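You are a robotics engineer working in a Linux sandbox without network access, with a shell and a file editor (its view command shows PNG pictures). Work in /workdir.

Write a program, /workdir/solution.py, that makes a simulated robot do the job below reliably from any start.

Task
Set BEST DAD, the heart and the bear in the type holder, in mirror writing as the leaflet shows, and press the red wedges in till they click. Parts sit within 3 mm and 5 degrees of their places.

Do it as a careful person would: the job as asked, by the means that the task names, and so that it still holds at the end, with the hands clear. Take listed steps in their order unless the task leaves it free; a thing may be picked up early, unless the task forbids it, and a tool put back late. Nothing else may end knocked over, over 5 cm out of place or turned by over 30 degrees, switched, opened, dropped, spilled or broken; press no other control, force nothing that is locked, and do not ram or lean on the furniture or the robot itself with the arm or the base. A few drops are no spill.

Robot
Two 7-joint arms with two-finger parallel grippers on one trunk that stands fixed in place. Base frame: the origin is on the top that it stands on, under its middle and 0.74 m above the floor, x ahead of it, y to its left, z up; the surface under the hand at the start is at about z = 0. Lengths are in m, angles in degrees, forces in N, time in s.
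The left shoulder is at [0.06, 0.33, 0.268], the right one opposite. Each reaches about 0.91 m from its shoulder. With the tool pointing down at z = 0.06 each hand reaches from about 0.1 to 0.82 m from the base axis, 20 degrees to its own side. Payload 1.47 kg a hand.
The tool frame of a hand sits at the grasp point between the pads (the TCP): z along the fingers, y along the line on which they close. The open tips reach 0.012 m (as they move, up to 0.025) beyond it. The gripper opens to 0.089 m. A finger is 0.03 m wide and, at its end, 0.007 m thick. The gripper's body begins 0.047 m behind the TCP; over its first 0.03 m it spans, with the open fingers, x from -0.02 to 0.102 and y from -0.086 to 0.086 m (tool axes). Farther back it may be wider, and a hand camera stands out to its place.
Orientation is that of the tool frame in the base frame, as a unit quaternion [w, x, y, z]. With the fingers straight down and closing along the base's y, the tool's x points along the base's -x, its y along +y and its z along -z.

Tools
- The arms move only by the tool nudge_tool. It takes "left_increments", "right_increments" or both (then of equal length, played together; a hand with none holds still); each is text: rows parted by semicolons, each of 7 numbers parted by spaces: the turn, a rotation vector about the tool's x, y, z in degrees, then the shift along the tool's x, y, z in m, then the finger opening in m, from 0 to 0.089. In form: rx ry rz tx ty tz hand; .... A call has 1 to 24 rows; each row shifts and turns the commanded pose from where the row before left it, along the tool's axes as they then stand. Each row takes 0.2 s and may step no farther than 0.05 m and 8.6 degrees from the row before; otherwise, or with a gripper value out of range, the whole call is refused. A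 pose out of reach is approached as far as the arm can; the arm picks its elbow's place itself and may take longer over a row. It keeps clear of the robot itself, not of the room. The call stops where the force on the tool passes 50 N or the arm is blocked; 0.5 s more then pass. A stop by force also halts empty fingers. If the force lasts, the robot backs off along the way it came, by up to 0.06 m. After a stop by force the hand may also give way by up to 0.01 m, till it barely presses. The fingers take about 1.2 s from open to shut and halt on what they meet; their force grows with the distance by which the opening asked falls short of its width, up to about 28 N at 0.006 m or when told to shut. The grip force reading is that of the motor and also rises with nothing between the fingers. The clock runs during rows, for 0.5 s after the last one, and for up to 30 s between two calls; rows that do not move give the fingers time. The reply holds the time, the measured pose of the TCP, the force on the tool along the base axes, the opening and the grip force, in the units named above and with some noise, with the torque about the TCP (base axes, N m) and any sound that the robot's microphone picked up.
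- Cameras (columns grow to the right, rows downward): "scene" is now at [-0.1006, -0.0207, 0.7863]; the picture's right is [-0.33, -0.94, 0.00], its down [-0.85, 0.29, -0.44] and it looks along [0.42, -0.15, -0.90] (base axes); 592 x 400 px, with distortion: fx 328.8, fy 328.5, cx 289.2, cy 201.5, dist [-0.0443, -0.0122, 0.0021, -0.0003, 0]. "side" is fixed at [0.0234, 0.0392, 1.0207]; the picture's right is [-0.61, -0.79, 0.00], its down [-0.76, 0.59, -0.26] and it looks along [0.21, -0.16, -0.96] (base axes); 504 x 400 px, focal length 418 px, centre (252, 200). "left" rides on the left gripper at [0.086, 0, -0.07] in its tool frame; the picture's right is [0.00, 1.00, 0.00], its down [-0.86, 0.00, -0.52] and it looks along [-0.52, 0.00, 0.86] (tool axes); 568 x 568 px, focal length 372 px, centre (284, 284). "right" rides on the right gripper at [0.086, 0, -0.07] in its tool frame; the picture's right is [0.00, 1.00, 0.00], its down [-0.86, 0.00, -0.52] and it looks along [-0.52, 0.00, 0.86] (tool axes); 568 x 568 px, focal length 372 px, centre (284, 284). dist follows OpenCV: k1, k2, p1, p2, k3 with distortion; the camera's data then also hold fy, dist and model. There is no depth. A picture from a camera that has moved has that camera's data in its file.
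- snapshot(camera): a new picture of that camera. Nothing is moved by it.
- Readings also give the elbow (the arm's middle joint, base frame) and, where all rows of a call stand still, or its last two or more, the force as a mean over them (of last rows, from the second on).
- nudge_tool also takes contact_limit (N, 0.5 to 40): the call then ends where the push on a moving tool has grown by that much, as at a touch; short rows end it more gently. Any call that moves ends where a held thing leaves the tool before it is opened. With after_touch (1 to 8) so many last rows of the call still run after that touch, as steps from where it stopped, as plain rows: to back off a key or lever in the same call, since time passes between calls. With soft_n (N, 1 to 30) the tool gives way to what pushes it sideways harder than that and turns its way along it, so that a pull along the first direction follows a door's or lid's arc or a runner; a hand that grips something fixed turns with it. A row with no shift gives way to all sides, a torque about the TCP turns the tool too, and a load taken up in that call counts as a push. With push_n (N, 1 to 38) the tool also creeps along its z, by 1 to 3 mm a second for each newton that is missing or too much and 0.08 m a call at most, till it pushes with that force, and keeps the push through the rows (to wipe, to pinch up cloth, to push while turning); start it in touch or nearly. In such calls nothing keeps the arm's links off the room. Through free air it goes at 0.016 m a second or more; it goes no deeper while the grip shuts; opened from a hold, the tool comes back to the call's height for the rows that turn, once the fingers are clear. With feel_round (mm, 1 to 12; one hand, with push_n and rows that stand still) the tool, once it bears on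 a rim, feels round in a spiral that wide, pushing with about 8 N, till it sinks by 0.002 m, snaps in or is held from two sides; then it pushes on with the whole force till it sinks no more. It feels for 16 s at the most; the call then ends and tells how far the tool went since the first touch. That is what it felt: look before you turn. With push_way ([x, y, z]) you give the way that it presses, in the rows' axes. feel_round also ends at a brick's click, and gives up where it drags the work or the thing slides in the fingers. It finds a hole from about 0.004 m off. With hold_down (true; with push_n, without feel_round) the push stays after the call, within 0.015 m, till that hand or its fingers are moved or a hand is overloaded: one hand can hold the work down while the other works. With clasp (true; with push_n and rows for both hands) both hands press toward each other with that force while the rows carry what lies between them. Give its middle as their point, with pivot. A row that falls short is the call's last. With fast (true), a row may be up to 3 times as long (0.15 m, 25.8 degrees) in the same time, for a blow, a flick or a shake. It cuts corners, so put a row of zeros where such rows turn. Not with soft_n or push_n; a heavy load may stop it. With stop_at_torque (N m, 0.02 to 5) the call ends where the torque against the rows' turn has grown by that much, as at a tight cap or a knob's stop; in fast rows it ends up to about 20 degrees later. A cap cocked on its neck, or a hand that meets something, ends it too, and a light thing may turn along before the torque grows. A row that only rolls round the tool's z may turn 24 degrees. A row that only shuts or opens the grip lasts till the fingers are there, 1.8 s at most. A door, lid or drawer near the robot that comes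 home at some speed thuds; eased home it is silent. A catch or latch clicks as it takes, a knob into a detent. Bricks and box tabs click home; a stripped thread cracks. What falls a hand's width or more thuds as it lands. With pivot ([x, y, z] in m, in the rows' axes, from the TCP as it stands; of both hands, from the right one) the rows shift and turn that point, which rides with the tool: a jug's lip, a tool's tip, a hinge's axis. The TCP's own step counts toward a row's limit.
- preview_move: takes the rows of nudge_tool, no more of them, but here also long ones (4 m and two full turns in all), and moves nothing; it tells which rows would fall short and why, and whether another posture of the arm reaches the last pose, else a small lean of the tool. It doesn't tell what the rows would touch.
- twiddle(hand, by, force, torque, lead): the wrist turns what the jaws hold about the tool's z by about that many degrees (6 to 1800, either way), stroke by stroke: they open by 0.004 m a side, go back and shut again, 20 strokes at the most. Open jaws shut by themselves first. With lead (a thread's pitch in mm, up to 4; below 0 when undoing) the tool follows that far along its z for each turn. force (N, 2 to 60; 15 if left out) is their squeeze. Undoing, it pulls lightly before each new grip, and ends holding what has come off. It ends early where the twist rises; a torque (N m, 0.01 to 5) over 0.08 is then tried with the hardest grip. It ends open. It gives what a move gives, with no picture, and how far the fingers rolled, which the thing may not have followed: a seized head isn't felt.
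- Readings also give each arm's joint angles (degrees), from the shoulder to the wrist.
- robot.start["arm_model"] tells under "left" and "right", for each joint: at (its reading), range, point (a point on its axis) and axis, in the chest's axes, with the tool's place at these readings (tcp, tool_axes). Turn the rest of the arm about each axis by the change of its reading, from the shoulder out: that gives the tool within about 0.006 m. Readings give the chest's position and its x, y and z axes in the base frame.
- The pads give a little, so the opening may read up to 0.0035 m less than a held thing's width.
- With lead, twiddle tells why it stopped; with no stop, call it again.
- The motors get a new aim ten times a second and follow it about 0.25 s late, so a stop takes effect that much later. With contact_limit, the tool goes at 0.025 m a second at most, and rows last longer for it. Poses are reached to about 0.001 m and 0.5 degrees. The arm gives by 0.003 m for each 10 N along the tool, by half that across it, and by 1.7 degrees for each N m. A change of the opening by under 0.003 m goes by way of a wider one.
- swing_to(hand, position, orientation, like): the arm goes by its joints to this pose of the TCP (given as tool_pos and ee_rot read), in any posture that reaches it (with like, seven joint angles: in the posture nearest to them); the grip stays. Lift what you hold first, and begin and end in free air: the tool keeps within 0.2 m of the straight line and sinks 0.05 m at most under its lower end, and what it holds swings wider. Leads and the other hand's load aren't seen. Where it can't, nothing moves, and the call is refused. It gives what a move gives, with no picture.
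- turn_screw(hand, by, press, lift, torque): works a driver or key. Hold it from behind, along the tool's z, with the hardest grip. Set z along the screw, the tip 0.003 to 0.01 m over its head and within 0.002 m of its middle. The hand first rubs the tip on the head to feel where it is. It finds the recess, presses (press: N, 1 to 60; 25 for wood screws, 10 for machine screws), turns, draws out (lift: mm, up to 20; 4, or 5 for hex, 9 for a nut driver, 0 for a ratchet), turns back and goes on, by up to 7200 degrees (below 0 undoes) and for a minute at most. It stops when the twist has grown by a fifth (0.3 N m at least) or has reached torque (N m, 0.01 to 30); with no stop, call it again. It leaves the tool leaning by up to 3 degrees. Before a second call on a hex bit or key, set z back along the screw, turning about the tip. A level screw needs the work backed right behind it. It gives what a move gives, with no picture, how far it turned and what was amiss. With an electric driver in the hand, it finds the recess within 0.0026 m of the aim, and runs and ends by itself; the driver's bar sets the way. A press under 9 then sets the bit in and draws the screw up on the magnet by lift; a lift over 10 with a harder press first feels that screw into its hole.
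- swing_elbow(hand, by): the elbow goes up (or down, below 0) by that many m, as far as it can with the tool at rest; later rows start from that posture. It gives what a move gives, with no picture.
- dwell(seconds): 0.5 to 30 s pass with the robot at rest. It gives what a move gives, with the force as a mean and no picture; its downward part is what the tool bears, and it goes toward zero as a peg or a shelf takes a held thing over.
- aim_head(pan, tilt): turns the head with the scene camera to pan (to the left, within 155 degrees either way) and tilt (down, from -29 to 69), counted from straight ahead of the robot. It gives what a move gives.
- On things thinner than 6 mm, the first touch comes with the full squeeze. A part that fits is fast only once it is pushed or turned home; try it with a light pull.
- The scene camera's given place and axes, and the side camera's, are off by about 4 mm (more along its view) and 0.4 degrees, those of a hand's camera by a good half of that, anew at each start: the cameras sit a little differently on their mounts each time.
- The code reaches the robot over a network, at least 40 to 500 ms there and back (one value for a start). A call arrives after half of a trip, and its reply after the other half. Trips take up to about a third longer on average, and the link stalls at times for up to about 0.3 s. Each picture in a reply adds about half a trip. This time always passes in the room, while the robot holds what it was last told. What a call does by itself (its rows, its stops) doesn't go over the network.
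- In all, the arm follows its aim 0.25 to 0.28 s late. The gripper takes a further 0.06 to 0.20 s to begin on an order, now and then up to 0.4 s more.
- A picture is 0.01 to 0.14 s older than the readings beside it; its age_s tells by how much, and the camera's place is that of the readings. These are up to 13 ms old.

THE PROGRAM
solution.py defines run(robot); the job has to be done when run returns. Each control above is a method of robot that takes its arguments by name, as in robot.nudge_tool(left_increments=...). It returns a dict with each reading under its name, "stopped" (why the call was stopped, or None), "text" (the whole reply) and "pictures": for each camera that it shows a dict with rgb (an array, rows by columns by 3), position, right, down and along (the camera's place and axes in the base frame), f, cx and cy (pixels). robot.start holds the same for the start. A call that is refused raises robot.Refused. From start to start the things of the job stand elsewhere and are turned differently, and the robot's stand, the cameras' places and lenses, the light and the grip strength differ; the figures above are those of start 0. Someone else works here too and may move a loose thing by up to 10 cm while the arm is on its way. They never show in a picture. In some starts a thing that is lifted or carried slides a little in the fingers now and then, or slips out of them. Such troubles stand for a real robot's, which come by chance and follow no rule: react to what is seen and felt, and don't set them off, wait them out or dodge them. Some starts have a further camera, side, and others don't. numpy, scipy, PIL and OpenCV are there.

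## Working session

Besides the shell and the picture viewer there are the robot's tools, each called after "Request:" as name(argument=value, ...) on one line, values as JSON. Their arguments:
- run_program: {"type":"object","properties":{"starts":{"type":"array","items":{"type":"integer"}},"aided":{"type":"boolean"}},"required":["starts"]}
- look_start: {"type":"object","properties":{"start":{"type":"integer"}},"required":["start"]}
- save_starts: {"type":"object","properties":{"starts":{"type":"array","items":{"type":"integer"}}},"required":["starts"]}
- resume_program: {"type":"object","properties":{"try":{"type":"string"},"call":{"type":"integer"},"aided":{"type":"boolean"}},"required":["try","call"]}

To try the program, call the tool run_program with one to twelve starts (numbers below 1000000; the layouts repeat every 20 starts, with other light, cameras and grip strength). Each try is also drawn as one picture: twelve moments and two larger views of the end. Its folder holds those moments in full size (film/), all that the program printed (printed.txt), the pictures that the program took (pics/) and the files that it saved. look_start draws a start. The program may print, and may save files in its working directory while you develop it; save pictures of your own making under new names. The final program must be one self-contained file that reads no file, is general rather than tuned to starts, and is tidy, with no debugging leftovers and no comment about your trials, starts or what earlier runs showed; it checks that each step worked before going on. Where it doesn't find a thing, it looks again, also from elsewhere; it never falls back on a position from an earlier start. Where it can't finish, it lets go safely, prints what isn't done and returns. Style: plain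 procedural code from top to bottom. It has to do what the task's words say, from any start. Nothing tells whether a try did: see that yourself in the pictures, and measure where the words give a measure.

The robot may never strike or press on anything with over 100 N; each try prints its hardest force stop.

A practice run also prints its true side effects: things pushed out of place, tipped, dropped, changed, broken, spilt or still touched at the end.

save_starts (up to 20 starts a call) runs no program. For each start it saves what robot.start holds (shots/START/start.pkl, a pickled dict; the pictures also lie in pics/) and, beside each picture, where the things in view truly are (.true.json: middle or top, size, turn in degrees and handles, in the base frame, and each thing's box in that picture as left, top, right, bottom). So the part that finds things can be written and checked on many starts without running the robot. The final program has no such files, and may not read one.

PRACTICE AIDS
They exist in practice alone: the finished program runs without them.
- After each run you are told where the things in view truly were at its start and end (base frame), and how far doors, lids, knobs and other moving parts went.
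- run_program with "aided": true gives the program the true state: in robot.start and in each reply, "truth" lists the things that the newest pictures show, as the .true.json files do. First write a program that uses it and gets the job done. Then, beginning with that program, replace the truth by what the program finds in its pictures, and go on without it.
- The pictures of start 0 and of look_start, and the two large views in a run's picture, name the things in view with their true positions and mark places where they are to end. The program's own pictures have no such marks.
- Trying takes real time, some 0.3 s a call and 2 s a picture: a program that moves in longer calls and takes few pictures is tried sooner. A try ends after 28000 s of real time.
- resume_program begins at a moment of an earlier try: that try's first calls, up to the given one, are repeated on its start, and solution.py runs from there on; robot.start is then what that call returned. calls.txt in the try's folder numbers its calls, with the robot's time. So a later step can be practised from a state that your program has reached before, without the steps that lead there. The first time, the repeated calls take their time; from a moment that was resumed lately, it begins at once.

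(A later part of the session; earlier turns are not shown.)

```bash
cd /workdir; d=$(ls -d runs/* | tail -1); cat $d/printed.txt
```

```text
go [0.3  0.35 0.3 ] err [ 0.  -0.3 -0.5] [0.11 0.   0.  ] w 0.0888 0.1 F [-0.3, -0.8, 0.9] None 2.2
go [ 0.32 -0.1   0.1 ] err [-0.5 -0.1 -0.3] [0.34 0.11 0.  ] w 0.0889 0.0 F [0.2, -0.3, -1.2] None 4.4
go [ 0.32 -0.25  0.1 ] err [-0.5  0.6 -0.1] [ 0.   -0.11  0.  ] w 0.0889 0.0 F [0.3, -0.3, 0.0] None 6.1
go [ 0.25 -0.25  0.1 ] err [-0.2  0.3  0.4] [ 0.11 -0.34  0.  ] w 0.0889 0.0 F [-0.2, -0.2, -0.4] None 7.3
go [ 0.32 -0.1   0.1 ] err [-0.5  1.1  0.4] [0.46 0.   0.  ] w 0.0889 0.0 F [-0.2, 0.5, -0.1] None 8.8
go [ 0.32 -0.25  0.1 ] err [-0.7  1.2 -0.4] [-0.23 -0.11  0.  ] w 0.0889 0.1 F [-0.5, 0.8, 0.1] None 10.4
go [ 0.25 -0.25  0.1 ] err [-0.4  0.5 -1. ] [ 0.11 -0.34 -0.11] w 0.0889 0.1 F [-0.3, -0.6, -0.7] None 11.6
go [ 0.32 -0.25  0.1 ] err [-1.6  0.3 -1. ] [ 0.11 -0.11  0.  ] w 0.0889 0.0 F [0.6, -0.4, 0.2] None 13.4
go [ 0.32 -0.25  0.1 ] err [-0.7  0.1 -1.2] [ 0.11 -0.11  0.  ] w 0.0889 0.2 F [-0.9, 0.1, -0.1] None 15.2
go [ 0.32 -0.25  0.1 ] err [-0.7  0.  -1.2] [ 0.11 -0.11  0.  ] w 0.0889 0.1 F [0.2, -0.3, -0.6] None 16.1
go [ 0.32 -0.25  0.1 ] err [-0.7  0.  -1.2] [ 0.11 -0.11  0.  ] w 0.0889 0.0 F [0.6, -0.4, 1.2] None 17.1
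go [ 0.3203 -0.25    0.1   ] err [-1.   0.  -1.2] [ 0.11 -0.11  0.  ] w 0.0889 0.0 F [-0.1, 0.6, -0.3] None 18.1
go [ 0.3206 -0.25    0.1   ] err [-1.3  0.  -1.2] [ 0.11 -0.11  0.  ] w 0.0889 0.0 F [-0.1, 0.7, -0.4] None 19.1
go [ 0.3209 -0.25    0.1   ] err [-0.3  0.3 -0.2] [ 0.11 -0.11  0.  ] w 0.0889 0.1 F [-0.4, -0.6, 0.9] None 20.0
go [ 0.3212 -0.25    0.1   ] err [-0.6  0.3 -0.2] [ 0.11 -0.11  0.  ] w 0.0889 0.0 F [-0.7, 0.5, 0.6] None 20.9
go [ 0.3215 -0.25    0.1   ] err [-0.2  0.2 -0.4] [ 0.11 -0.11  0.  ] w 0.0889 0.1 F [-0.1, -0.4, 0.0] None 21.9
go [ 0.3212 -0.25    0.1   ] err [ 0.1  0.2 -0.4] [ 0.11 -0.11  0.  ] w 0.0889 0.1 F [-0.3, -0.2, -0.6] None 22.8
go [ 0.3209 -0.25    0.1   ] err [-0.3  0.5 -0.2] [ 0.11 -0.11  0.  ] w 0.0889 0.1 F [-0.4, 0.1, 0.3] None 23.7
go [ 0.3206 -0.25    0.1   ] err [-0.3 -0.7  0. ] [ 0.11 -0.11  0.  ] w 0.0889 0.1 F [0.0, 0.1, 0.3] None 24.7
go [ 0.3203 -0.25    0.1   ] err [-0.  -0.7  0. ] [ 0.11 -0.11  0.  ] w 0.0889 0.0 F [-0.5, 0.2, 0.2] None 25.6
go [ 0.32 -0.25  0.1 ] err [ 0.3 -0.7  0. ] [ 0.11 -0.11  0.  ] w 0.0889 0.0 F [-0.2, 0.2, 0.7] None 26.5
go [ 0.32   -0.2495  0.1   ] err [ 0.4  0.1 -0.4] [ 0.11 -0.11  0.  ] w 0.0889 0.1 F [0.7, 0.6, -0.5] None 27.5
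go [ 0.32  -0.249  0.1  ] err [ 0.5 -0.4 -0.3] [ 0.11 -0.11  0.  ] w 0.0889 0.0 F [-0.7, -0.5, -0.3] None 28.4
go [ 0.32   -0.2485  0.1   ] err [-0.4  0.4 -0.5] [ 0.11 -0.11  0.  ] w 0.0889 0.1 F [-0.4, -1.2, -0.3] None 29.4
go [ 0.32  -0.248  0.1  ] err [-0.3 -0.1 -0.5] [ 0.11 -0.11  0.  ] w 0.0889 0.1 F [0.5, -0.6, 1.1] None 30.4
go [ 0.32   -0.2475  0.1   ] err [ 0.   0.3 -0.6] [ 0.11 -0.11  0.  ] w 0.0889 0.1 F [0.5, 0.0, 0.5] None 31.3
go [ 0.32   -0.2475  0.095 ] err [-0.3  0.7  0.4] [ 0.11 -0.11  0.  ] w 0.0889 0.1 F [-0.5, 0.0, 0.3] None 32.3
go [ 0.32   -0.2475  0.09  ] err [-0.3 -0.4  0.6] [0.11 0.   0.  ] w 0.0889 0.1 F [-0.6, -0.5, -0.8] None 33.3
go [ 0.32   -0.2475  0.085 ] err [-0.7  0.2  0.2] [ 0.11  0.   -0.11] w 0.0889 0.0 F [0.3, -0.6, 0.5] None 34.2
go [ 0.32   -0.2475  0.08  ] err [0.  0.  0.2] [0.11 0.   0.  ] w 0.0889 0.1 F [-0.2, 0.8, 0.4] None 35.2
go [ 0.32   -0.2475  0.075 ] err [ 0.2  0.  -0.2] [0.11 0.   0.  ] w 0.0889 0.1 F [-0.4, 0.4, 0.5] None 36.1
go [ 0.32  -0.26   0.045] err [-0.5 -0.3  0.3] [ 0.11  0.   -0.11] w 0.0889 0.0 F [-0.6, -0.5, 0.1] None 37.1
go [ 0.32  -0.26   0.045] err [-0.4 -0.1  0.5] [ 0.11 -0.11  0.  ] w 0.0889 0.0 F [0.0, 0.3, -0.4] None 38.0
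go [ 0.32  -0.26   0.045] err [-0.4 -0.2  0.5] [ 0.11 -0.11  0.  ] w 0.0889 0.1 F [-0.1, -0.3, 0.6] None 39.0
go [ 0.32 -0.26  0.01] err [ 0.2  0.6 11.2] [ 0.    0.   -0.11] w 0.0889 0.1 F [0.0, 0.4, 1.2] stopped in row 14 (right hand): the force on the tool changed by as much as was asked; the commanded pose now lies on the row's line, as far along as the tool got 43.0
[ 0.3202 -0.2594  0.0212]
go [ 0.3202 -0.2594  0.0212] err [0. 0. 0.] [0.   0.   0.11] w 0.0889 0.1 F [0.1, 1.1, 0.8] None 43.9
go [ 0.3202 -0.2594  0.0312] err [-1.1 -0.3 -0.2] [ 0.   -0.11  0.  ] w 0.0889 0.1 F [0.5, 0.0, 0.8] None 44.9
go [ 0.32  -0.26   0.045] err [-0.2 -0.1  0.1] [ 0.   -0.11  0.  ] w 0.0597 0.0 F [0.4, 0.1, -0.2] None 46.4
go [ 0.32  -0.26   0.045] err [-0.3 -0.2  0. ] [ 0.11 -0.11  0.  ] w 0.0597 0.0 F [1.0, -0.7, 0.0] None 47.3
go [ 0.32  -0.26   0.045] err [-0.3 -0.2  0. ] [ 0.11 -0.11  0.  ] w 0.0597 0.0 F [-0.6, -0.7, -0.4] None 48.2
go [ 0.32 -0.26  0.01] err [-0.5 -0.1 20.1] [ 0.   -0.11  0.  ] w 0.0597 0.3 F [-0.6, 1.0, 0.2] stopped in row 10 (right hand): the force on the tool changed by as much as was asked; the commanded pose now lies on the row's line, as far along as the tool got 51.3
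[ 0.3195 -0.2601  0.0301]
go [ 0.3195 -0.2601  0.0301] err [-0.1  0.   0.1] [0. 0. 0.] w 0.0597 0.5 F [0.4, -0.2, 0.8] None 52.2
go [ 0.3195 -0.2601  0.0401] err [-0.1  0.4  0.2] [-0.   -0.11 -0.11] w 0.0597 0.0 F [0.3, -0.4, 0.0] None 53.1
go [ 0.32  -0.26   0.045] err [-0.3  0.2  0.3] [ 0.   -0.11  0.  ] w 0.04 0.0 F [-0.5, -0.5, -0.5] None 54.6
go [ 0.32  -0.26   0.045] err [-0.3  0.1  0.3] [ 0.11 -0.11  0.  ] w 0.04 0.0 F [0.4, 0.2, -0.8] None 55.6
go [ 0.32  -0.26   0.045] err [-0.3  0.1  0.3] [ 0.   -0.11  0.  ] w 0.04 0.0 F [-0.5, 0.1, -0.4] None 56.5
go [ 0.32 -0.26  0.01] err [ 0.4  0.1 23.1] [ 0.   -0.11  0.  ] w 0.04 0.2 F [-0.6, 0.7, 1.1] stopped in row 9 (right hand): the force on the tool changed by as much as was asked; the commanded pose now lies on the row's line, as far along as the tool got 59.4
[ 0.3204 -0.2599  0.0331]
go [ 0.3204 -0.2599  0.0331] err [-0.1  0.   0. ] [0. 0. 0.] w 0.04 0.0 F [0.0, 0.4, 0.3] None 60.3
go [ 0.3204 -0.2599  0.0431] err [-0.4 -0.6  0.1] [-0.23  0.46  0.  ] w 0.04 0.1 F [0.4, -1.0, 0.0] None 61.2
go [ 0.32  -0.26   0.045] err [-0.8 -0.2 -0.1] [-0.11  0.46  0.  ] w 0.0299 0.1 F [-0.4, 0.0, -0.2] None 62.7
go [ 0.32  -0.26   0.045] err [-0.8 -0.2 -0.1] [-0.11  0.46  0.  ] w 0.0299 0.1 F [-0.2, 0.2, 0.3] None 63.6
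go [ 0.32  -0.26   0.045] err [-0.8 -0.2 -0.1] [-0.11  0.46  0.  ] w 0.0299 0.1 F [0.4, -0.2, 0.2] None 64.5
go [ 0.32 -0.26  0.01] err [-0.5 -0.3 24. ] [-0.11  0.46  0.  ] w 0.0299 0.3 F [0.2, -0.8, 1.8] stopped in row 8 (right hand): the force on the tool changed by as much as was asked; the commanded pose now lies on the row's line, as far along as the tool got 67.1
[ 0.3195 -0.2603  0.034 ]
go [ 0.3195 -0.2603  0.034 ] err [0. 0. 0.] [0. 0. 0.] w 0.0299 0.2 F [-0.6, -0.2, 1.1] None 68.0
go [ 0.3195 -0.2603  0.044 ] err [-0.1 -0.4 -0.3] [-0.11 -0.11 -0.  ] w 0.0299 0.1 F [-0.1, -0.7, 0.8] None 69.0
go [ 0.32  -0.26   0.045] err [-0.2  0.3 -0.1] [ 0.   -0.11  0.  ] w 0.0219 0.0 F [0.3, -0.2, 0.0] None 70.4
go [ 0.32  -0.26   0.045] err [-0.2  0.3 -0.1] [ 0.   -0.11  0.  ] w 0.0219 0.1 F [-0.5, -0.2, -0.4] None 71.4
go [ 0.32  -0.26   0.045] err [-0.2  0.3 -0.1] [ 0.   -0.11  0.  ] w 0.0219 0.1 F [-0.3, 0.6, -0.3] None 72.4
go [ 0.32 -0.26  0.01] err [ 0.6  0.1 24.3] [ 0.   -0.11  0.  ] w 0.0219 0.0 F [0.3, 0.4, 0.3] stopped in row 8 (right hand): the force on the tool changed by as much as was asked; the commanded pose now lies on the row's line, as far along as the tool got 75.0
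[ 0.3206 -0.2599  0.0343]
go [ 0.3206 -0.2599  0.0343] err [-0.1  0.   0. ] [0. 0. 0.] w 0.0219 0.1 F [0.3, 0.0, 1.1] None 76.0
go [ 0.3206 -0.2599  0.0443] err [-0.8 -0.5 -0.3] [0. 0. 0.] w 0.0219 0.1 F [-0.1, -0.7, 0.5] None 77.0
go [ 0.32  -0.26   0.045] err [-0.1 -0.1  0.1] [ 0.   -0.11  0.  ] w 0.0153 0.0 F [0.3, 0.4, -0.6] None 78.4
go [ 0.32  -0.26   0.045] err [-0.1 -0.1  0.1] [ 0.   -0.11  0.  ] w 0.0153 0.0 F [0.1, 0.2, 0.2] None 79.3
go [ 0.32  -0.26   0.045] err [-0.1 -0.1  0.1] [ 0.   -0.11  0.  ] w 0.0153 0.0 F [-0.7, -0.3, 0.2] None 80.3
go [ 0.32 -0.26  0.01] err [ 0.2 -0.5 24.3] [ 0.   -0.11  0.  ] w 0.0153 0.2 F [-0.4, 0.1, 0.7] stopped in row 8 (right hand): the force on the tool changed by as much as was asked; the commanded pose now lies on the row's line, as far along as the tool got 82.9
[ 0.3202 -0.2605  0.0343]
go [ 0.3202 -0.2605  0.0343] err [-1.1  0.4 -0.1] [0. 0. 0.] w 0.0153 0.0 F [0.4, 0.8, -0.1] None 83.9
go [ 0.3202 -0.2605  0.0443] err [-0.5  0.1  0. ] [ 0.   -0.11  0.  ] w 0.0153 0.1 F [-1.0, 0.6, -0.4] None 84.8
go [ 0.32  -0.26   0.045] err [-0.6 -0.3  0. ] [ 0.   -0.11  0.  ] w 0.0 22.4 F [-0.5, -0.7, 0.0] None 86.3
go [ 0.32  -0.26   0.045] err [-0.6 -0.3  0. ] [ 0.   -0.11  0.  ] w 0.0 22.5 F [0.6, 0.7, 0.1] None 87.2
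go [ 0.32  -0.26   0.045] err [-0.6 -0.3  0. ] [ 0.   -0.11  0.  ] w 0.0 22.2 F [-0.1, 0.0, 0.1] None 88.1
go [ 0.32 -0.26  0.01] err [-0.1  0.6 23.3] [ 0.   -0.11  0.  ] w 0.0 22.4 F [0.1, 0.3, -0.8] stopped in row 8 (right hand): the force on the tool changed by as much as was asked; the commanded pose now lies on the row's line, as far along as the tool got 90.8
[ 0.3199 -0.2594  0.0333]
time: 90.8
left_tool_pos: [0.3002, 0.3494, 0.2992]
left_ee_rot: [0.0, 0.0, 1.0, 0.0]
left_force: [-0.2, 0.8, 0.0]
left_torque: [0.0, 0.0, -0.04]
left_width: 0.0888
left_grip_force: 0.0
left_joint angles: [28.4, -52.9, -21.0, 143.0, -16.6, 88.0, -164.1]
left_elbow: [-0.1109, 0.4427, 0.485]
right_tool_pos: [0.3199, -0.2594, 0.0333]
right_ee_rot: [0.001, 0.0, 1.0, 0.0]
right_force: [0.1, 0.3, -0.8]
right_torque: [0.0, -0.02, 0.02]
right_width: 0.0
right_grip_force: 22.4
right_joint angles: [69.0, -22.6, -65.0, 166.9, -43.6, 30.3, -134.8]
right_elbow: [0.0712, -0.4338, 0.5462]
right joints allow a turn about the tool's z of: [340.0, -60.0]
chest position: [0.0001, 0.0, 0.268]
chest axes: [[1.0, 0.0, 0.0], [0.0, 1.0, 0.0], [0.0, 0.0, 1.0]]
head pan, tilt: [-19.2, 63.7]
stopped in row 8 (right hand): the force on the tool changed by as much as was asked; the commanded pose now lies on the row's line, as far along as the tool got
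go [ 0.3199 -0.2594  0.0333] err [-0.1 -0.1  0. ] [0. 0. 0.] w 0.0 21.8 F [-0.2, 0.1, 0.5] None 91.8
go [ 0.3199 -0.2594  0.0433] err [-0.5 -0.4 -0.5] [0. 0. 0.] w 0.0 22.2 F [-0.4, -1.2, 0.6] None 92.7
go [ 0.32 -0.26  0.1 ] err [-0.5 -0.7  0.4] [-0.23  0.11  0.  ] w 0.0511 0.1 F [-0.7, -0.7, -0.5] None 94.0
go [ 0.35 -0.1   0.1 ] err [ 0.4 -1.1  0.1] [0.11 0.23 0.11] w 0.0888 0.0 F [-0.5, 0.2, -0.7] None 96.3
[91.5, -10.7, -54.0, 147.2, -13.5, 40.2, -131.5]
go [ 0.3412 -0.0788  0.1   ] err [-0.1 -1.3  0.2] [0.17 0.19 0.33] w 0.0888 0.1 F [0.2, -0.2, -0.2] None 98.7
[102.3, -10.6, -61.3, 145.9, -14.7, 40.4, -171.9]
go [ 0.32 -0.07  0.1 ] err [ 0.  -0.2  0.6] [ 0.  0. -0.] w 0.0888 0.0 F [-1.4, 0.5, 0.5] None 101.7
[132.9, -69.0, -79.8, 141.8, -69.1, 79.7, -175.3]
go [ 0.2988 -0.0788  0.1   ] err [16.6  7.3  0.6] [-0.41 -0.08 37.87] w 0.0888 0.1 F [0.2, -0.5, 0.6] None 103.4
[146.1, -115.7, -67.7, 140.7, -90.3, 123.4, -175.4]
go [ 0.32 -0.07  0.1 ] err [17.9 -8.   0.6] [-0.08  0.08 38.05] w 0.0888 0.0 F [-0.8, 0.2, 0.4] None 105.8
[137.8, -95.9, -74.7, 138.9, -82.1, 104.5, -135.0]
go [ 0.35 -0.1   0.1 ] err [ -7.1 -20.1   0.3] [ 0.12 -0.12 38.07] w 0.0888 0.0 F [-1.4, -1.0, 0.0] None 109.4
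[127.7, -92.5, -75.0, 143.4, -79.4, 101.1, -50.2]
go [ 0.3412 -0.1212  0.1   ] err [-18.5 -10.1   1.2] [ 0.06 -0.15 38.11] w 0.0888 0.1 F [-0.2, -0.4, 0.7] None 111.6
[123.6, -89.7, -74.6, 147.8, -76.7, 98.1, -4.6]
go [ 0.32 -0.13  0.1 ] err [-19.    5.1   1. ] [-0.25 -0.25 37.9 ] w 0.0888 0.0 F [0.3, -0.3, -0.7] None 113.9
[123.3, -84.8, -74.4, 150.4, -74.0, 93.5, 42.8]
go [ 0.2988 -0.1212  0.1   ] err [-9.2 16.   0.5] [-0.04  0.11 37.78] w 0.0888 0.1 F [0.3, 0.2, -0.1] None 116.2
[126.2, -79.4, -75.3, 150.0, -72.1, 88.0, 90.1]
go [ 0.29 -0.1   0.1 ] err [ 5.8 17.2  0.4] [-0.35 -0.12 37.92] w 0.0888 0.2 F [0.1, -0.5, 0.0] None 118.6
[130.5, -72.3, -77.3, 146.2, -69.5, 82.4, 135.3]
go [ 0.32 -0.1   0.1 ] err [-0.6 -1.8  0.9] [ 0.25 -0.08 37.64] w 0.0888 0.1 F [0.5, -0.3, 0.0] None 122.1
```

```bash
cd /workdir; python3 -c "
import pickle,cv2,numpy as np
S=pickle.load(open('runs/003_start0/shots.pkl','rb'))
im=[np.uint8(255*(s[1]['rgb'][...,::-1]/255.)**0.55) for s in S]
cv2.imwrite('v/a.png',np.hstack([im[2][270:],im[4][270:],im[6][270:]]))
cv2.imwrite('v/b.png',cv2.resize(im[4][330:568,170:400],None,fx=3.5,fy=3.5,interpolation=cv2.INTER_CUBIC))
"; ls runs/003_start0/film
```

```text
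00_0s.png
01_12s.png
02_23s.png
03_28s.png
04_43s.png
05_55s.png
06_67s.png
07_78s.png
08_91s.png
09_96s.png
10_109s.png
11_122s.png
```

View /workdir/v/a.png

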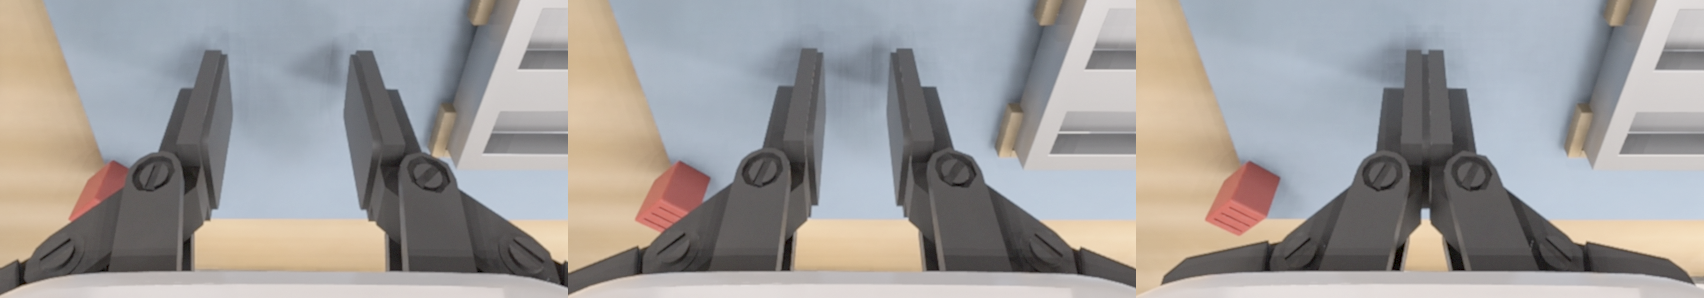

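View /workdir/v/b.png

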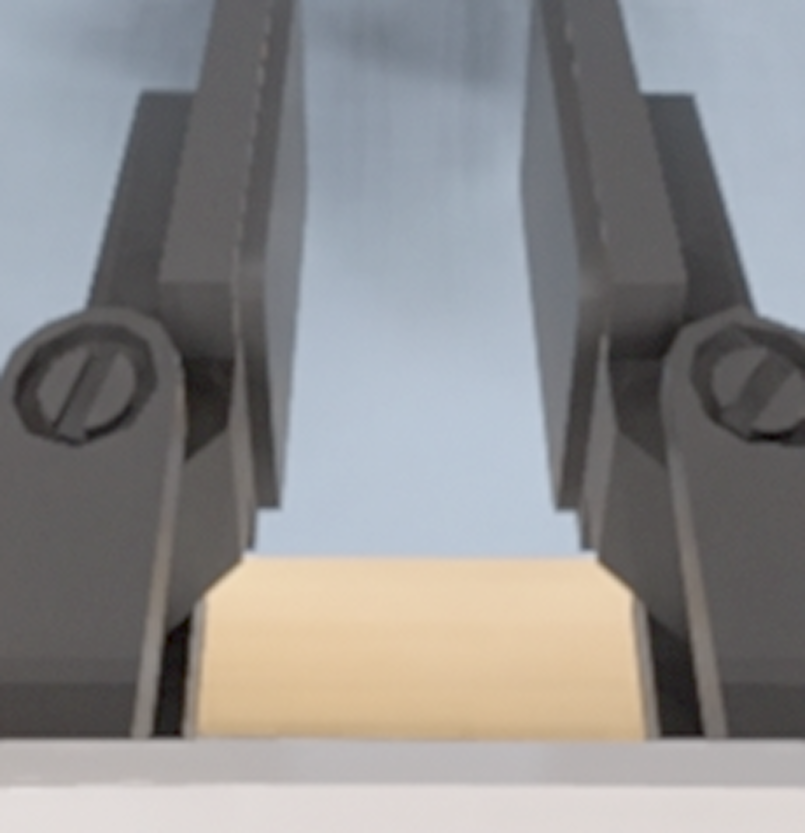

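```bash
cd /workdir; cat > vis.py <<'E'
import numpy as np, cv2, pickle, json, glob
from scipy.spatial.transform import Rotation as Rot
from scipy.optimize import least_squares
from scipy.ndimage import map_coordinates
def camR(p):
    M=np.array([p['right'],p['down'],p['along']]).T
    u,s,vt=np.linalg.svd(M); return u@vt
def cam(p,cal=np.zeros(6)):
    R=camR(p); return R@Rot.from_rotvec(cal[3:6]).as_matrix(), np.array(p['position'])+R@cal[:3]
def proj(p,P,cal=np.zeros(6),off=0):
    R,c=cam(p,cal); q=(P-c)@R
    return q[...,:2]/q[...,2:]*p['f']+[p['cx']+off,p['cy']+off]
def ortho(p,c,z,hx,hy,res,cal=np.zeros(6)):
    xs=c[0]+np.arange(hx,-hx,-res); ys=c[1]+np.arange(hy,-hy,-res)
    X,Y=np.meshgrid(xs,ys,indexing='ij'); uv=proj(p,np.stack([X,Y,np.full_like(X,z)],-1),cal,-0.5).astype(np.float32)
    return cv2.remap(p['rgb'],uv[...,0],uv[...,1],cv2.INTER_CUBIC)
E
cat > /tmp/h.py <<'E'
import sys; sys.path.insert(0,'/workdir')
from vis import *
S=[s[1] for s in pickle.load(open('runs/003_start0/shots.pkl','rb')) if s[0]=='holder']
S+=[s[1] for s in pickle.load(open('runs/002_start0/shots.pkl','rb')) if s[0]=='holder']
o=ortho(S[12],[0.32,-0.1],0.025,0.05,0.1,0.0002); 
g=cv2.cvtColor(o,cv2.COLOR_RGB2GRAY).astype(float)
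def pk(a,c,h):
    d=np.abs(np.gradient(a)); return [(round((h-i*0.0002)*1000,1),int(d[i])) for i in range(1,len(d)-1) if d[i]>d[i-1] and d[i]>=d[i+1] and d[i]>3]
print('col y=-30',pk(g[:,650],0,0.05));print('col y=45',pk(g[:,275],0,0.05));print('col y=75',pk(g[:,125],0,0.05))
print('row x=+20',pk(g[150],0,0.1));print('row x=-20',pk(g[350],0,0.1));print('row x=0',pk(g[250],0,0.1))
E
python3 /tmp/h.py
```

```text
col y=-30 [(40.6, 15), (31.4, 15), (30.2, 16), (10.0, 16), (9.0, 22), (-8.8, 7), (-28.6, 13), (-31.4, 23), (-40.6, 12)]
col y=45 [(40.6, 18), (25.8, 30), (24.8, 21), (22.4, 3), (21.8, 3), (-17.4, 3), (-18.2, 5), (-19.2, 4), (-19.8, 6), (-23.0, 15), (-25.2, 30), (-40.2, 21)]
col y=75 [(47.2, 4), (38.2, 32), (12.2, 3), (11.2, 26), (10.4, 5), (-9.2, 11), (-10.8, 29), (-40.0, 17), (-42.0, 5)]
row x=+20 [(91.4, 12), (65.6, 33), (61.4, 12), (59.2, 5), (58.2, 4), (57.4, 3), (26.0, 5), (25.4, 11), (2.6, 26), (1.8, 13), (-73.0, 4), (-75.8, 11), (-80.6, 23), (-88.2, 13)]
row x=-20 [(91.4, 16), (65.4, 32), (61.4, 10), (25.8, 23), (15.2, 32), (14.0, 8), (11.6, 6), (10.4, 5), (9.6, 3), (-75.8, 11), (-80.4, 17), (-88.0, 8)]
row x=0 [(91.4, 16), (83.0, 24), (77.8, 6), (76.8, 4), (76.0, 5), (74.4, 5), (25.6, 7), (-88.2, 11)]
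```

```bash
cd /workdir; cat > /tmp/h.py <<'E'
import sys; sys.path.insert(0,'/workdir')
from vis import *
S=[s[1] for s in pickle.load(open('runs/003_start0/shots.pkl','rb')) if s[0]=='holder']
S+=[s[1] for s in pickle.load(open('runs/002_start0/shots.pkl','rb')) if s[0]=='holder']
# edges: (axis, value, lo, hi, inward sign of solid)  axis 0: x=const
E=[(0,40.6,-88,91,-1),(0,-40.6,-88,91,1),(1,91.4,-40,40,-1),(1,-88.2,-40,40,1),
(0,31.4,-80,2,1),(0,9,-80,2,-1),(1,-80.6,9,31,-1),(1,2.6,9,31,1),
(0,-31.4,-80,15,-1),(0,-9,-80,15,1),(1,-80.6,-31,-9,-1),(1,15.2,-31,-9,1),
(0,25.8,26,65,1),(0,-25.8,26,65,-1),(1,25.8,-25,25,-1),(1,65.6,11,25,1),(1,65.6,-25,-11,1),(0,11.2,66,83,1),(0,-11.2,66,83,-1),(1,83,-11,11,1)]
def pts(e,v,z,ts):
    P=np.zeros((len(ts),3)); P[:,e[0]]=v/1000; P[:,1-e[0]]=ts/1000; P[:,2]=z
    return P+[0.32,-0.1,0]
x=np.r_[np.zeros(6),25.0,[e[1] for e in E]]
def cal(x): return np.r_[x[:3]/1000,np.radians(x[3:6])]
for rng in (8,5,3,2.5,2.5):
    obs=[]
    for k,p in enumerate(S):
        g=cv2.GaussianBlur(p['rgb'].astype(np.float32).mean(2),(0,0),0.6)
        for i,e in enumerate(E):
            ts=np.arange(e[2]+3,e[3]-2,2.5)
            uv=proj(p,pts(e,x[7+i],x[6]/1000,ts),cal(x),-0.5); uv2=proj(p,pts(e,x[7+i]+e[4],x[6]/1000,ts),cal(x),-0.5)
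            t=uv[-1]-uv[0]; t/=np.linalg.norm(t); n=np.array([-t[1],t[0]]); n*=np.sign(n@(uv2-uv)[0])
            d=np.arange(-rng,rng+.01,0.25)
            q=uv[:,None]+d[:,None]*n
            a=map_coordinates(g,[q[...,1],q[...,0]],order=3,mode='nearest',prefilter=False)
            gr=np.gradient(a,axis=1)*4; j=gr.argmax(1)
            ok=(j>0)&(j<len(d)-1)&(gr.max(1)>6)&(uv.min(1)>8)&(uv.max(1)<560)&(uv[:,1]<335)
            r=np.where(ok)[0]
            if len(r)==0: continue
            j=j[r]; sub=0.5*(gr[r,j-1]-gr[r,j+1])/(gr[r,j-1]-2*gr[r,j]+gr[r,j+1])
            obs.append((k,i,ts[r],uv[r]+(d[j]+sub*.25)[:,None]*n,n))
    def res(x):
        return np.concatenate([(proj(S[k],pts(E[i],x[7+i],x[6]/1000,ts),cal(x),-0.5)-q)@n for k,i,ts,q,n in obs])
    r=least_squares(res,x,loss='cauchy',f_scale=0.5); x=r.x
    print(len(r.fun),np.median(np.abs(r.fun)).round(3),x[:7].round(2))
for e,v in zip(E,x[7:]): print(e,round(v,2))
for k in range(len(S)):
    rr=np.concatenate([(proj(S[k],pts(E[i],x[7+i],x[6]/1000,ts),cal(x),-0.5)-q)@n for kk,i,ts,q,n in obs if kk==k]); print(k,len(rr),np.median(abs(rr)).round(2),end='; ')
E
python3 /tmp/h.py
```

```text
5086 0.234 [-2.01  1.05 -4.9   0.21  0.1  -0.12 24.66]
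5358 0.234 [-1.96  1.03 -4.9   0.2   0.08 -0.11 24.66]
5359 0.234 [-1.96  1.03 -4.9   0.2   0.08 -0.11 24.66]
5358 0.234 [-1.96  1.03 -4.9   0.2   0.08 -0.11 24.66]
5358 0.234 [-1.96  1.03 -4.9   0.2   0.08 -0.11 24.66]
(0, 40.6, -88, 91, -1) 41.99
(0, -40.6, -88, 91, 1) -41.71
(1, 91.4, -40, 40, -1) 92.89
(1, -88.2, -40, 40, 1) -92.77
(0, 31.4, -80, 2, 1) 32.66
(0, 9, -80, 2, -1) 9.59
(1, -80.6, 9, 31, -1) -85.0
(1, 2.6, 9, 31, 1) 1.06
(0, -31.4, -80, 15, -1) -32.42
(0, -9, -80, 15, 1) -9.29
(1, -80.6, -31, -9, -1) -85.02
(1, 15.2, -31, -9, 1) 14.0
(0, 25.8, 26, 65, 1) 26.65
(0, -25.8, 26, 65, -1) -26.3
(1, 25.8, -25, 25, -1) 24.8
(1, 65.6, 11, 25, 1) 66.09
(1, 65.6, -25, -11, 1) 66.04
(0, 11.2, 66, 83, 1) 11.66
(0, -11.2, 66, 83, -1) -11.42
(1, 83, -11, 11, 1) 84.43
0 411 0.27; 1 368 0.34; 2 290 0.11; 3 297 0.27; 4 343 0.17; 5 363 0.45; 6 297 0.19; 7 339 0.26; 8 418 0.21; 9 387 0.33; 10 432 0.13; 11 390 0.18; 12 356 0.22; 13 202 0.22; 14 218 0.26; 15 247 0.32; 
```

```bash
cd /workdir; cat > lib.py <<'E'
import numpy as np, cv2, pickle
from scipy.spatial.transform import Rotation as Rot
def qmat(q): return Rot.from_quat([q[1],q[2],q[3],q[0]]).as_matrix()
DOWN=np.diag([-1.,1,-1])
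def rz(d): return Rot.from_euler('z',d,degrees=True).as_matrix()
def ry(d): return Rot.from_euler('y',d,degrees=True).as_matrix()
def rx(d): return Rot.from_euler('x',d,degrees=True).as_matrix()
def tool(a): return rz(a[0])@DOWN@ry(a[1])@rx(a[2])
SH={'left':np.array([0.06,0.33]),'right':np.array([0.06,-0.33])}
class Arm:
    def __init__(s,robot,side):
        s.r=robot;s.side=side;s.last=robot.start;s.a=np.zeros(3);s.w=0.089;s.sync();s.verbose=False
    def sync(s):
        s.p=np.array(s.last[s.side+'_tool_pos']);s.R=qmat(s.last[s.side+'_ee_rot'])
        e=Rot.from_matrix(s.R@DOWN).as_euler('ZYX',degrees=True)
        s.a=np.array([s.a[0]+(e[0]-s.a[0]+180)%360-180,e[1],-e[2]])
    def wrap(s,p,yaw):
        d=np.array(p[:2])-SH[s.side]; az=np.degrees(np.arctan2(d[1],d[0]))
        c=az+(170 if s.side=='left' else -170)
        return c+(yaw-c+180)%360-180
    def okyaw(s,p,yaw,m=160):
        d=np.array(p[:2])-SH[s.side]; az=np.degrees(np.arctan2(d[1],d[0]))
        c=az+(170 if s.side=='left' else -170)
        return abs((yaw-c+180)%360-180)<m
    def go(s,p=None,a=None,w=None,step=0.045,ang=8,hold=0,**kw):
        p=s.p if p is None else np.array(p,float)
        a=s.a if a is None else np.array(list(a)+[0]*(3-len(a)),float)
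        w=s.w if w is None else w
        n=int(max(1,np.ceil(np.linalg.norm(p-s.p)/step),np.ceil(np.abs(a-s.a).sum()/ang)))
        rows=[];P,R=s.p,s.R
        for k in range(1,n+1):
            P2=s.p+(p-s.p)*k/n;R2=tool(s.a+(a-s.a)*k/n)
            rows.append(list(Rot.from_matrix(R.T@R2).as_rotvec(degrees=True))+list(R.T@(P2-P))+[w]);P,R=P2,R2
        rows+=[[0]*6+[w]]*hold
        for i in range(0,len(rows),24):
            txt='; '.join(' '.join('%.5f'%v for v in r) for r in rows[i:i+24])
            s.last=s.r.nudge_tool(**{s.side+'_increments':txt},**kw)
            if s.last['stopped']: break
        s.mp=np.array(s.last[s.side+'_tool_pos']);s.mR=qmat(s.last[s.side+'_ee_rot']);s.w=w
        s.p,s.R,s.a=p,R,a
        e=(s.mp-p)*1000;ea=Rot.from_matrix(R.T@s.mR).as_rotvec(degrees=True)
        bad=s.last['stopped'] or np.linalg.norm(e)>4 or np.linalg.norm(ea)>2
        if bad or s.verbose:
            print('go',s.side,np.round(p,4),np.round(a),'err',np.round(e,1),np.round(ea,1),'w',s.last[s.side+'_width'],s.last[s.side+'_grip_force'],'F',s.last[s.side+'_force'],(s.last['stopped'] or '')[:60],s.last['time'],[l for l in s.last['text'].split('\n') if 'sound' in l or 'short' in l or 'lick' in l])
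        if bad or 'push_n' in kw: s.sync()
        return s.last
def things(r):
    t=r['truth']; t=t['things'] if isinstance(t,dict) else t
    return [x for x in t if 'size' in x]
E
cat lib.py > solution.py; cat >> solution.py <<'E'
def run(robot):
    A={s:Arm(robot,s) for s in('left','right')}
    T=things(robot.start); shots=[]
    def snap(a,tag):
        r=robot.snapshot(camera=a.side); shots.append((tag,r['pictures'][a.side],dict(a.last,pictures=None,truth=None)))
    def park(a):
        a.go([a.p[0],a.p[1],max(a.p[2],0.25)]); sg=1 if a.side=='left' else -1
        a.go([0.33,0.42*sg,0.3],[60*sg])
    for a in A.values(): park(a)
    L,R=A['left'],A['right']
    R.go([0.3,-0.2,0.12],[0,0],0.03); L.go([0.3,0.02,0.2],[270,-59]); snap(L,'grip')
    R.go(None,[-90,0]); snap(L,'grip'); R.go(w=0.089,hold=6); snap(L,'grip')
    for a in A.values(): park(a)
    for side,a in A.items():
        for t in T:
            if t['name'][:4] in('type','sett'): continue
            c=np.array(t['centre']); d={s:np.linalg.norm(c[:2]-SH[s]) for s in SH}
            if min(d,key=lambda s:abs(d[s]-0.43))!=side: continue
            ys=sorted(a.wrap(c,t['yaw']+45+90*k) for k in range(4))
            a.go([a.p[0],a.p[1],0.13])
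            first=True
            for y in ys:
                if not a.okyaw(c,y): continue
                if c[0]>0.38 and np.cos(np.radians(y))<-0.3: continue
                p=c+rz(y)@[0.012,0,0.045]
                if first: a.go([p[0],p[1],0.13],[y,0],0.06); first=False
                a.go(p,[y,0],hold=1); snap(a,t)
        park(a)
    pickle.dump(shots,open('shots.pkl','wb'))
E
```

```text
(no output)
```

Request:
run_program(starts=[1], aided=true)

```text
start 1: the program ran to its end; ended at 234 s after 127 calls; force stops 0; side effects: none; picture: runs/004_start1/film.png
truly, at the start (base frame, m): wood type letter middle [0.102, -0.163, 0.011], turned 109.0 degrees; wood type letter middle [0.216, 0.073, 0.02], turned -165.0 degrees; wood type letter middle [0.289, -0.191, 0.02], turned -158.0 degrees; wood type letter middle [0.127, 0.235, 0.011], turned 62.0 degrees; wood type letter middle [0.279, 0.205, 0.02], turned -63.0 degrees; wood type letter middle [0.2, 0.283, 0.011], turned -19.0 degrees; wood type letter middle [0.216, -0.175, 0.02], turned 14.0 degrees; heart block middle [0.219, 0.173, 0.02], turned -180.0 degrees; bear block middle [0.393, -0.286, 0.011], turned 4.0 degrees; locking wedge middle [0.157, -0.067, 0.01], turned -112.0 degrees; locking wedge middle [0.355, 0.137, 0.019], turned 78.0 degrees; locking wedge middle [0.392, -0.052, 0.019], turned -6.0 degrees; type leaflet middle [0.556, 0.069, 0.133], turned -86.0 degrees; type holder middle [0.32, 0.0, 0.017], turned -90.0 degrees; setting board middle [0.32, 0.0, 0.008], turned -90.0 degrees; blue t-shirt middle [0.417, -0.529, 0.032], its own corners (two of the hem, then the upper outer ends) [[0.496, -0.524, 0.001], [0.424, -0.533, 0.001], [0.368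, -0.431, 0.001], [0.472, -0.606, 0.001]], the middle of its top edge [0.333, -0.507, 0.005], 21% lying open
truly, at the end (base frame, m): wood type letter middle [0.102, -0.163, 0.011], turned 109.0 degrees; wood type letter middle [0.216, 0.073, 0.02], turned -165.0 degrees; wood type letter middle [0.289, -0.191, 0.02], turned -158.0 degrees; wood type letter middle [0.127, 0.235, 0.011], turned 62.0 degrees; wood type letter middle [0.279, 0.205, 0.02], turned -63.0 degrees; wood type letter middle [0.2, 0.283, 0.011], turned -19.0 degrees; wood type letter middle [0.216, -0.175, 0.02], turned 14.0 degrees; heart block middle [0.219, 0.173, 0.02], turned -180.0 degrees; bear block middle [0.393, -0.286, 0.011], turned 4.0 degrees; locking wedge middle [0.157, -0.067, 0.01], turned -112.0 degrees; locking wedge middle [0.355, 0.137, 0.019], turned 78.0 degrees; locking wedge middle [0.392, -0.052, 0.019], turned -6.0 degrees; blue t-shirt middle [0.417, -0.529, 0.032], its own corners (two of the hem, then the upper outer ends) [[0.496, -0.524, 0.001], [0.424, -0.533, 0.001], [0.368, -0.431, 0.001], [0.472, -0.606, 0.001]], the middle of its top edge [0.333, -0.507, 0.005], 21% lying open; guest towel middle [0.447, 0.549, 0.023], its own corners [[0.572, 0.578, 0.001], [0.459, 0.591, 0.004], [0.301, 0.606, 0.003], [0.434, 0.507, 0.017]], 18% lying open
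go right [0.1155 0.2315 0.13  ] [-163.    0.    0.] err [ 14.6 -23.2  -0.6] [ -0.2  -0.3 -18.3] w 0.0597 0.0 F [0.0, -1.1, -0.6]  153.1 ['right hand out of reach, approached as far as the arm can: row 15 (row 15: the arm would meet the other arm; short by 0.004 m and 2.0 degrees)']
go right [0.1155 0.2315 0.056 ] [-163.    0.    0.] err [ 14.4 -23.1  73.4] [ -0.1  -0.2 -18.5] w 0.0597 0.1 F [-0.9, -0.5, 0.5]  153.9 ['right hand out of reach, approached as far as the arm can: row 1 (row 1: the arm would meet the other arm; short by 0.026 m and 6.0 degrees)']
go right [0.1305 0.2235 0.056 ] [-73.   0.   0.] err [ -0.5 -15.2  73.4] [ 0.1 -0.2 71.6] w 0.0597 0.1 F [-0.2, 0.5, 0.4]  155.0 ['right hand out of reach, approached as far as the arm can: row 1 (row 1: the arm would meet the other arm; short by 0.008 m and 8.0 degrees)']
go right [0.1385 0.2385 0.056 ] [17.  0.  0.] err [ -8.5 -30.2  73.4] [ 3.000e-01 -1.000e-01  1.615e+02] w 0.0597 0.1 F [0.7, 0.2, 0.3]  156.1 ['right hand out of reach, approached as far as the arm can: row 1 (row 1: the arm would meet the other arm; short by 0.004 m and 8.0 degrees)']
go right [0.2053 0.2722 0.056 ] [-64.   0.   0.] err [-12.1   5.5  -0.3] [-0.2  0.3 68.8] w 0.0597 0.1 F [-0.5, -0.3, 0.4]  182.6 ["right hand out of reach, approached as far as the arm can: row 4 (row 4: the arm would meet the robot's body; short by 0.002 m and 8.0 degrees)"]
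go right [0.2108 0.2883 0.056 ] [26.  0.  0.] err [-17.6 -10.8  -0.3] [ -0.5   0.  158.9] w 0.0597 0.0 F [-0.8, 0.4, -0.9]  183.7 ["right hand out of reach, approached as far as the arm can: row 1 (row 1: the arm would meet the robot's body; short by 0.001 m and 8.0 degrees)"]
go right [ 0.33 -0.42  0.3 ] [-60.   0.   0.] err [3.9 0.8 1.4] [-0.  -0.3 -0.2] w 0.0597 0.1 F [-0.8, -0.3, 0.3]  233.4 []
```

```bash
cd /workdir; d=$(ls -d runs/* | tail -1); cat $d/printed.txt; cat > /tmp/c.py <<'E'
import sys; sys.path.insert(0,'/workdir')
from vis import *
S=pickle.load(open(sys.argv[1]+'/shots.pkl','rb'))
cv2.imwrite('v/a.png',np.hstack([s[1]['rgb'][::-1,::-1,::-1] for s in S[:3]]))
ims=[]
for t,p,r in S[3:]:
    uv=proj(p,np.array(t['centre'])); k=1 if 'bear' not in t['name'] else 1.8
    im=cv2.getRectSubPix(p['rgb'],(int(124*k),int(124*k)),tuple(uv))[::-1,::-1,::-1]
    ims.append(cv2.resize(im,(200,200),interpolation=cv2.INTER_CUBIC))
while len(ims)%8: ims.append(ims[0]*0)
cv2.imwrite('v/b.png',np.vstack([np.hstack(ims[i:i+8]) for i in range(0,len(ims),8)]))
E
python3 /tmp/c.py $d
```

```text
go right [0.1155 0.2315 0.13  ] [-163.    0.    0.] err [ 14.6 -23.2  -0.6] [ -0.2  -0.3 -18.3] w 0.0597 0.0 F [0.0, -1.1, -0.6]  153.1 ['right hand out of reach, approached as far as the arm can: row 15 (row 15: the arm would meet the other arm; short by 0.004 m and 2.0 degrees)']
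go right [0.1155 0.2315 0.056 ] [-163.    0.    0.] err [ 14.4 -23.1  73.4] [ -0.1  -0.2 -18.5] w 0.0597 0.1 F [-0.9, -0.5, 0.5]  153.9 ['right hand out of reach, approached as far as the arm can: row 1 (row 1: the arm would meet the other arm; short by 0.026 m and 6.0 degrees)']
go right [0.1305 0.2235 0.056 ] [-73.   0.   0.] err [ -0.5 -15.2  73.4] [ 0.1 -0.2 71.6] w 0.0597 0.1 F [-0.2, 0.5, 0.4]  155.0 ['right hand out of reach, approached as far as the arm can: row 1 (row 1: the arm would meet the other arm; short by 0.008 m and 8.0 degrees)']
go right [0.1385 0.2385 0.056 ] [17.  0.  0.] err [ -8.5 -30.2  73.4] [ 3.000e-01 -1.000e-01  1.615e+02] w 0.0597 0.1 F [0.7, 0.2, 0.3]  156.1 ['right hand out of reach, approached as far as the arm can: row 1 (row 1: the arm would meet the other arm; short by 0.004 m and 8.0 degrees)']
go right [0.2053 0.2722 0.056 ] [-64.   0.   0.] err [-12.1   5.5  -0.3] [-0.2  0.3 68.8] w 0.0597 0.1 F [-0.5, -0.3, 0.4]  182.6 ["right hand out of reach, approached as far as the arm can: row 4 (row 4: the arm would meet the robot's body; short by 0.002 m and 8.0 degrees)"]
go right [0.2108 0.2883 0.056 ] [26.  0.  0.] err [-17.6 -10.8  -0.3] [ -0.5   0.  158.9] w 0.0597 0.0 F [-0.8, 0.4, -0.9]  183.7 ["right hand out of reach, approached as far as the arm can: row 1 (row 1: the arm would meet the robot's body; short by 0.001 m and 8.0 degrees)"]
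go right [ 0.33 -0.42  0.3 ] [-60.   0.   0.] err [3.9 0.8 1.4] [-0.  -0.3 -0.2] w 0.0597 0.1 F [-0.8, -0.3, 0.3]  233.4 []
```

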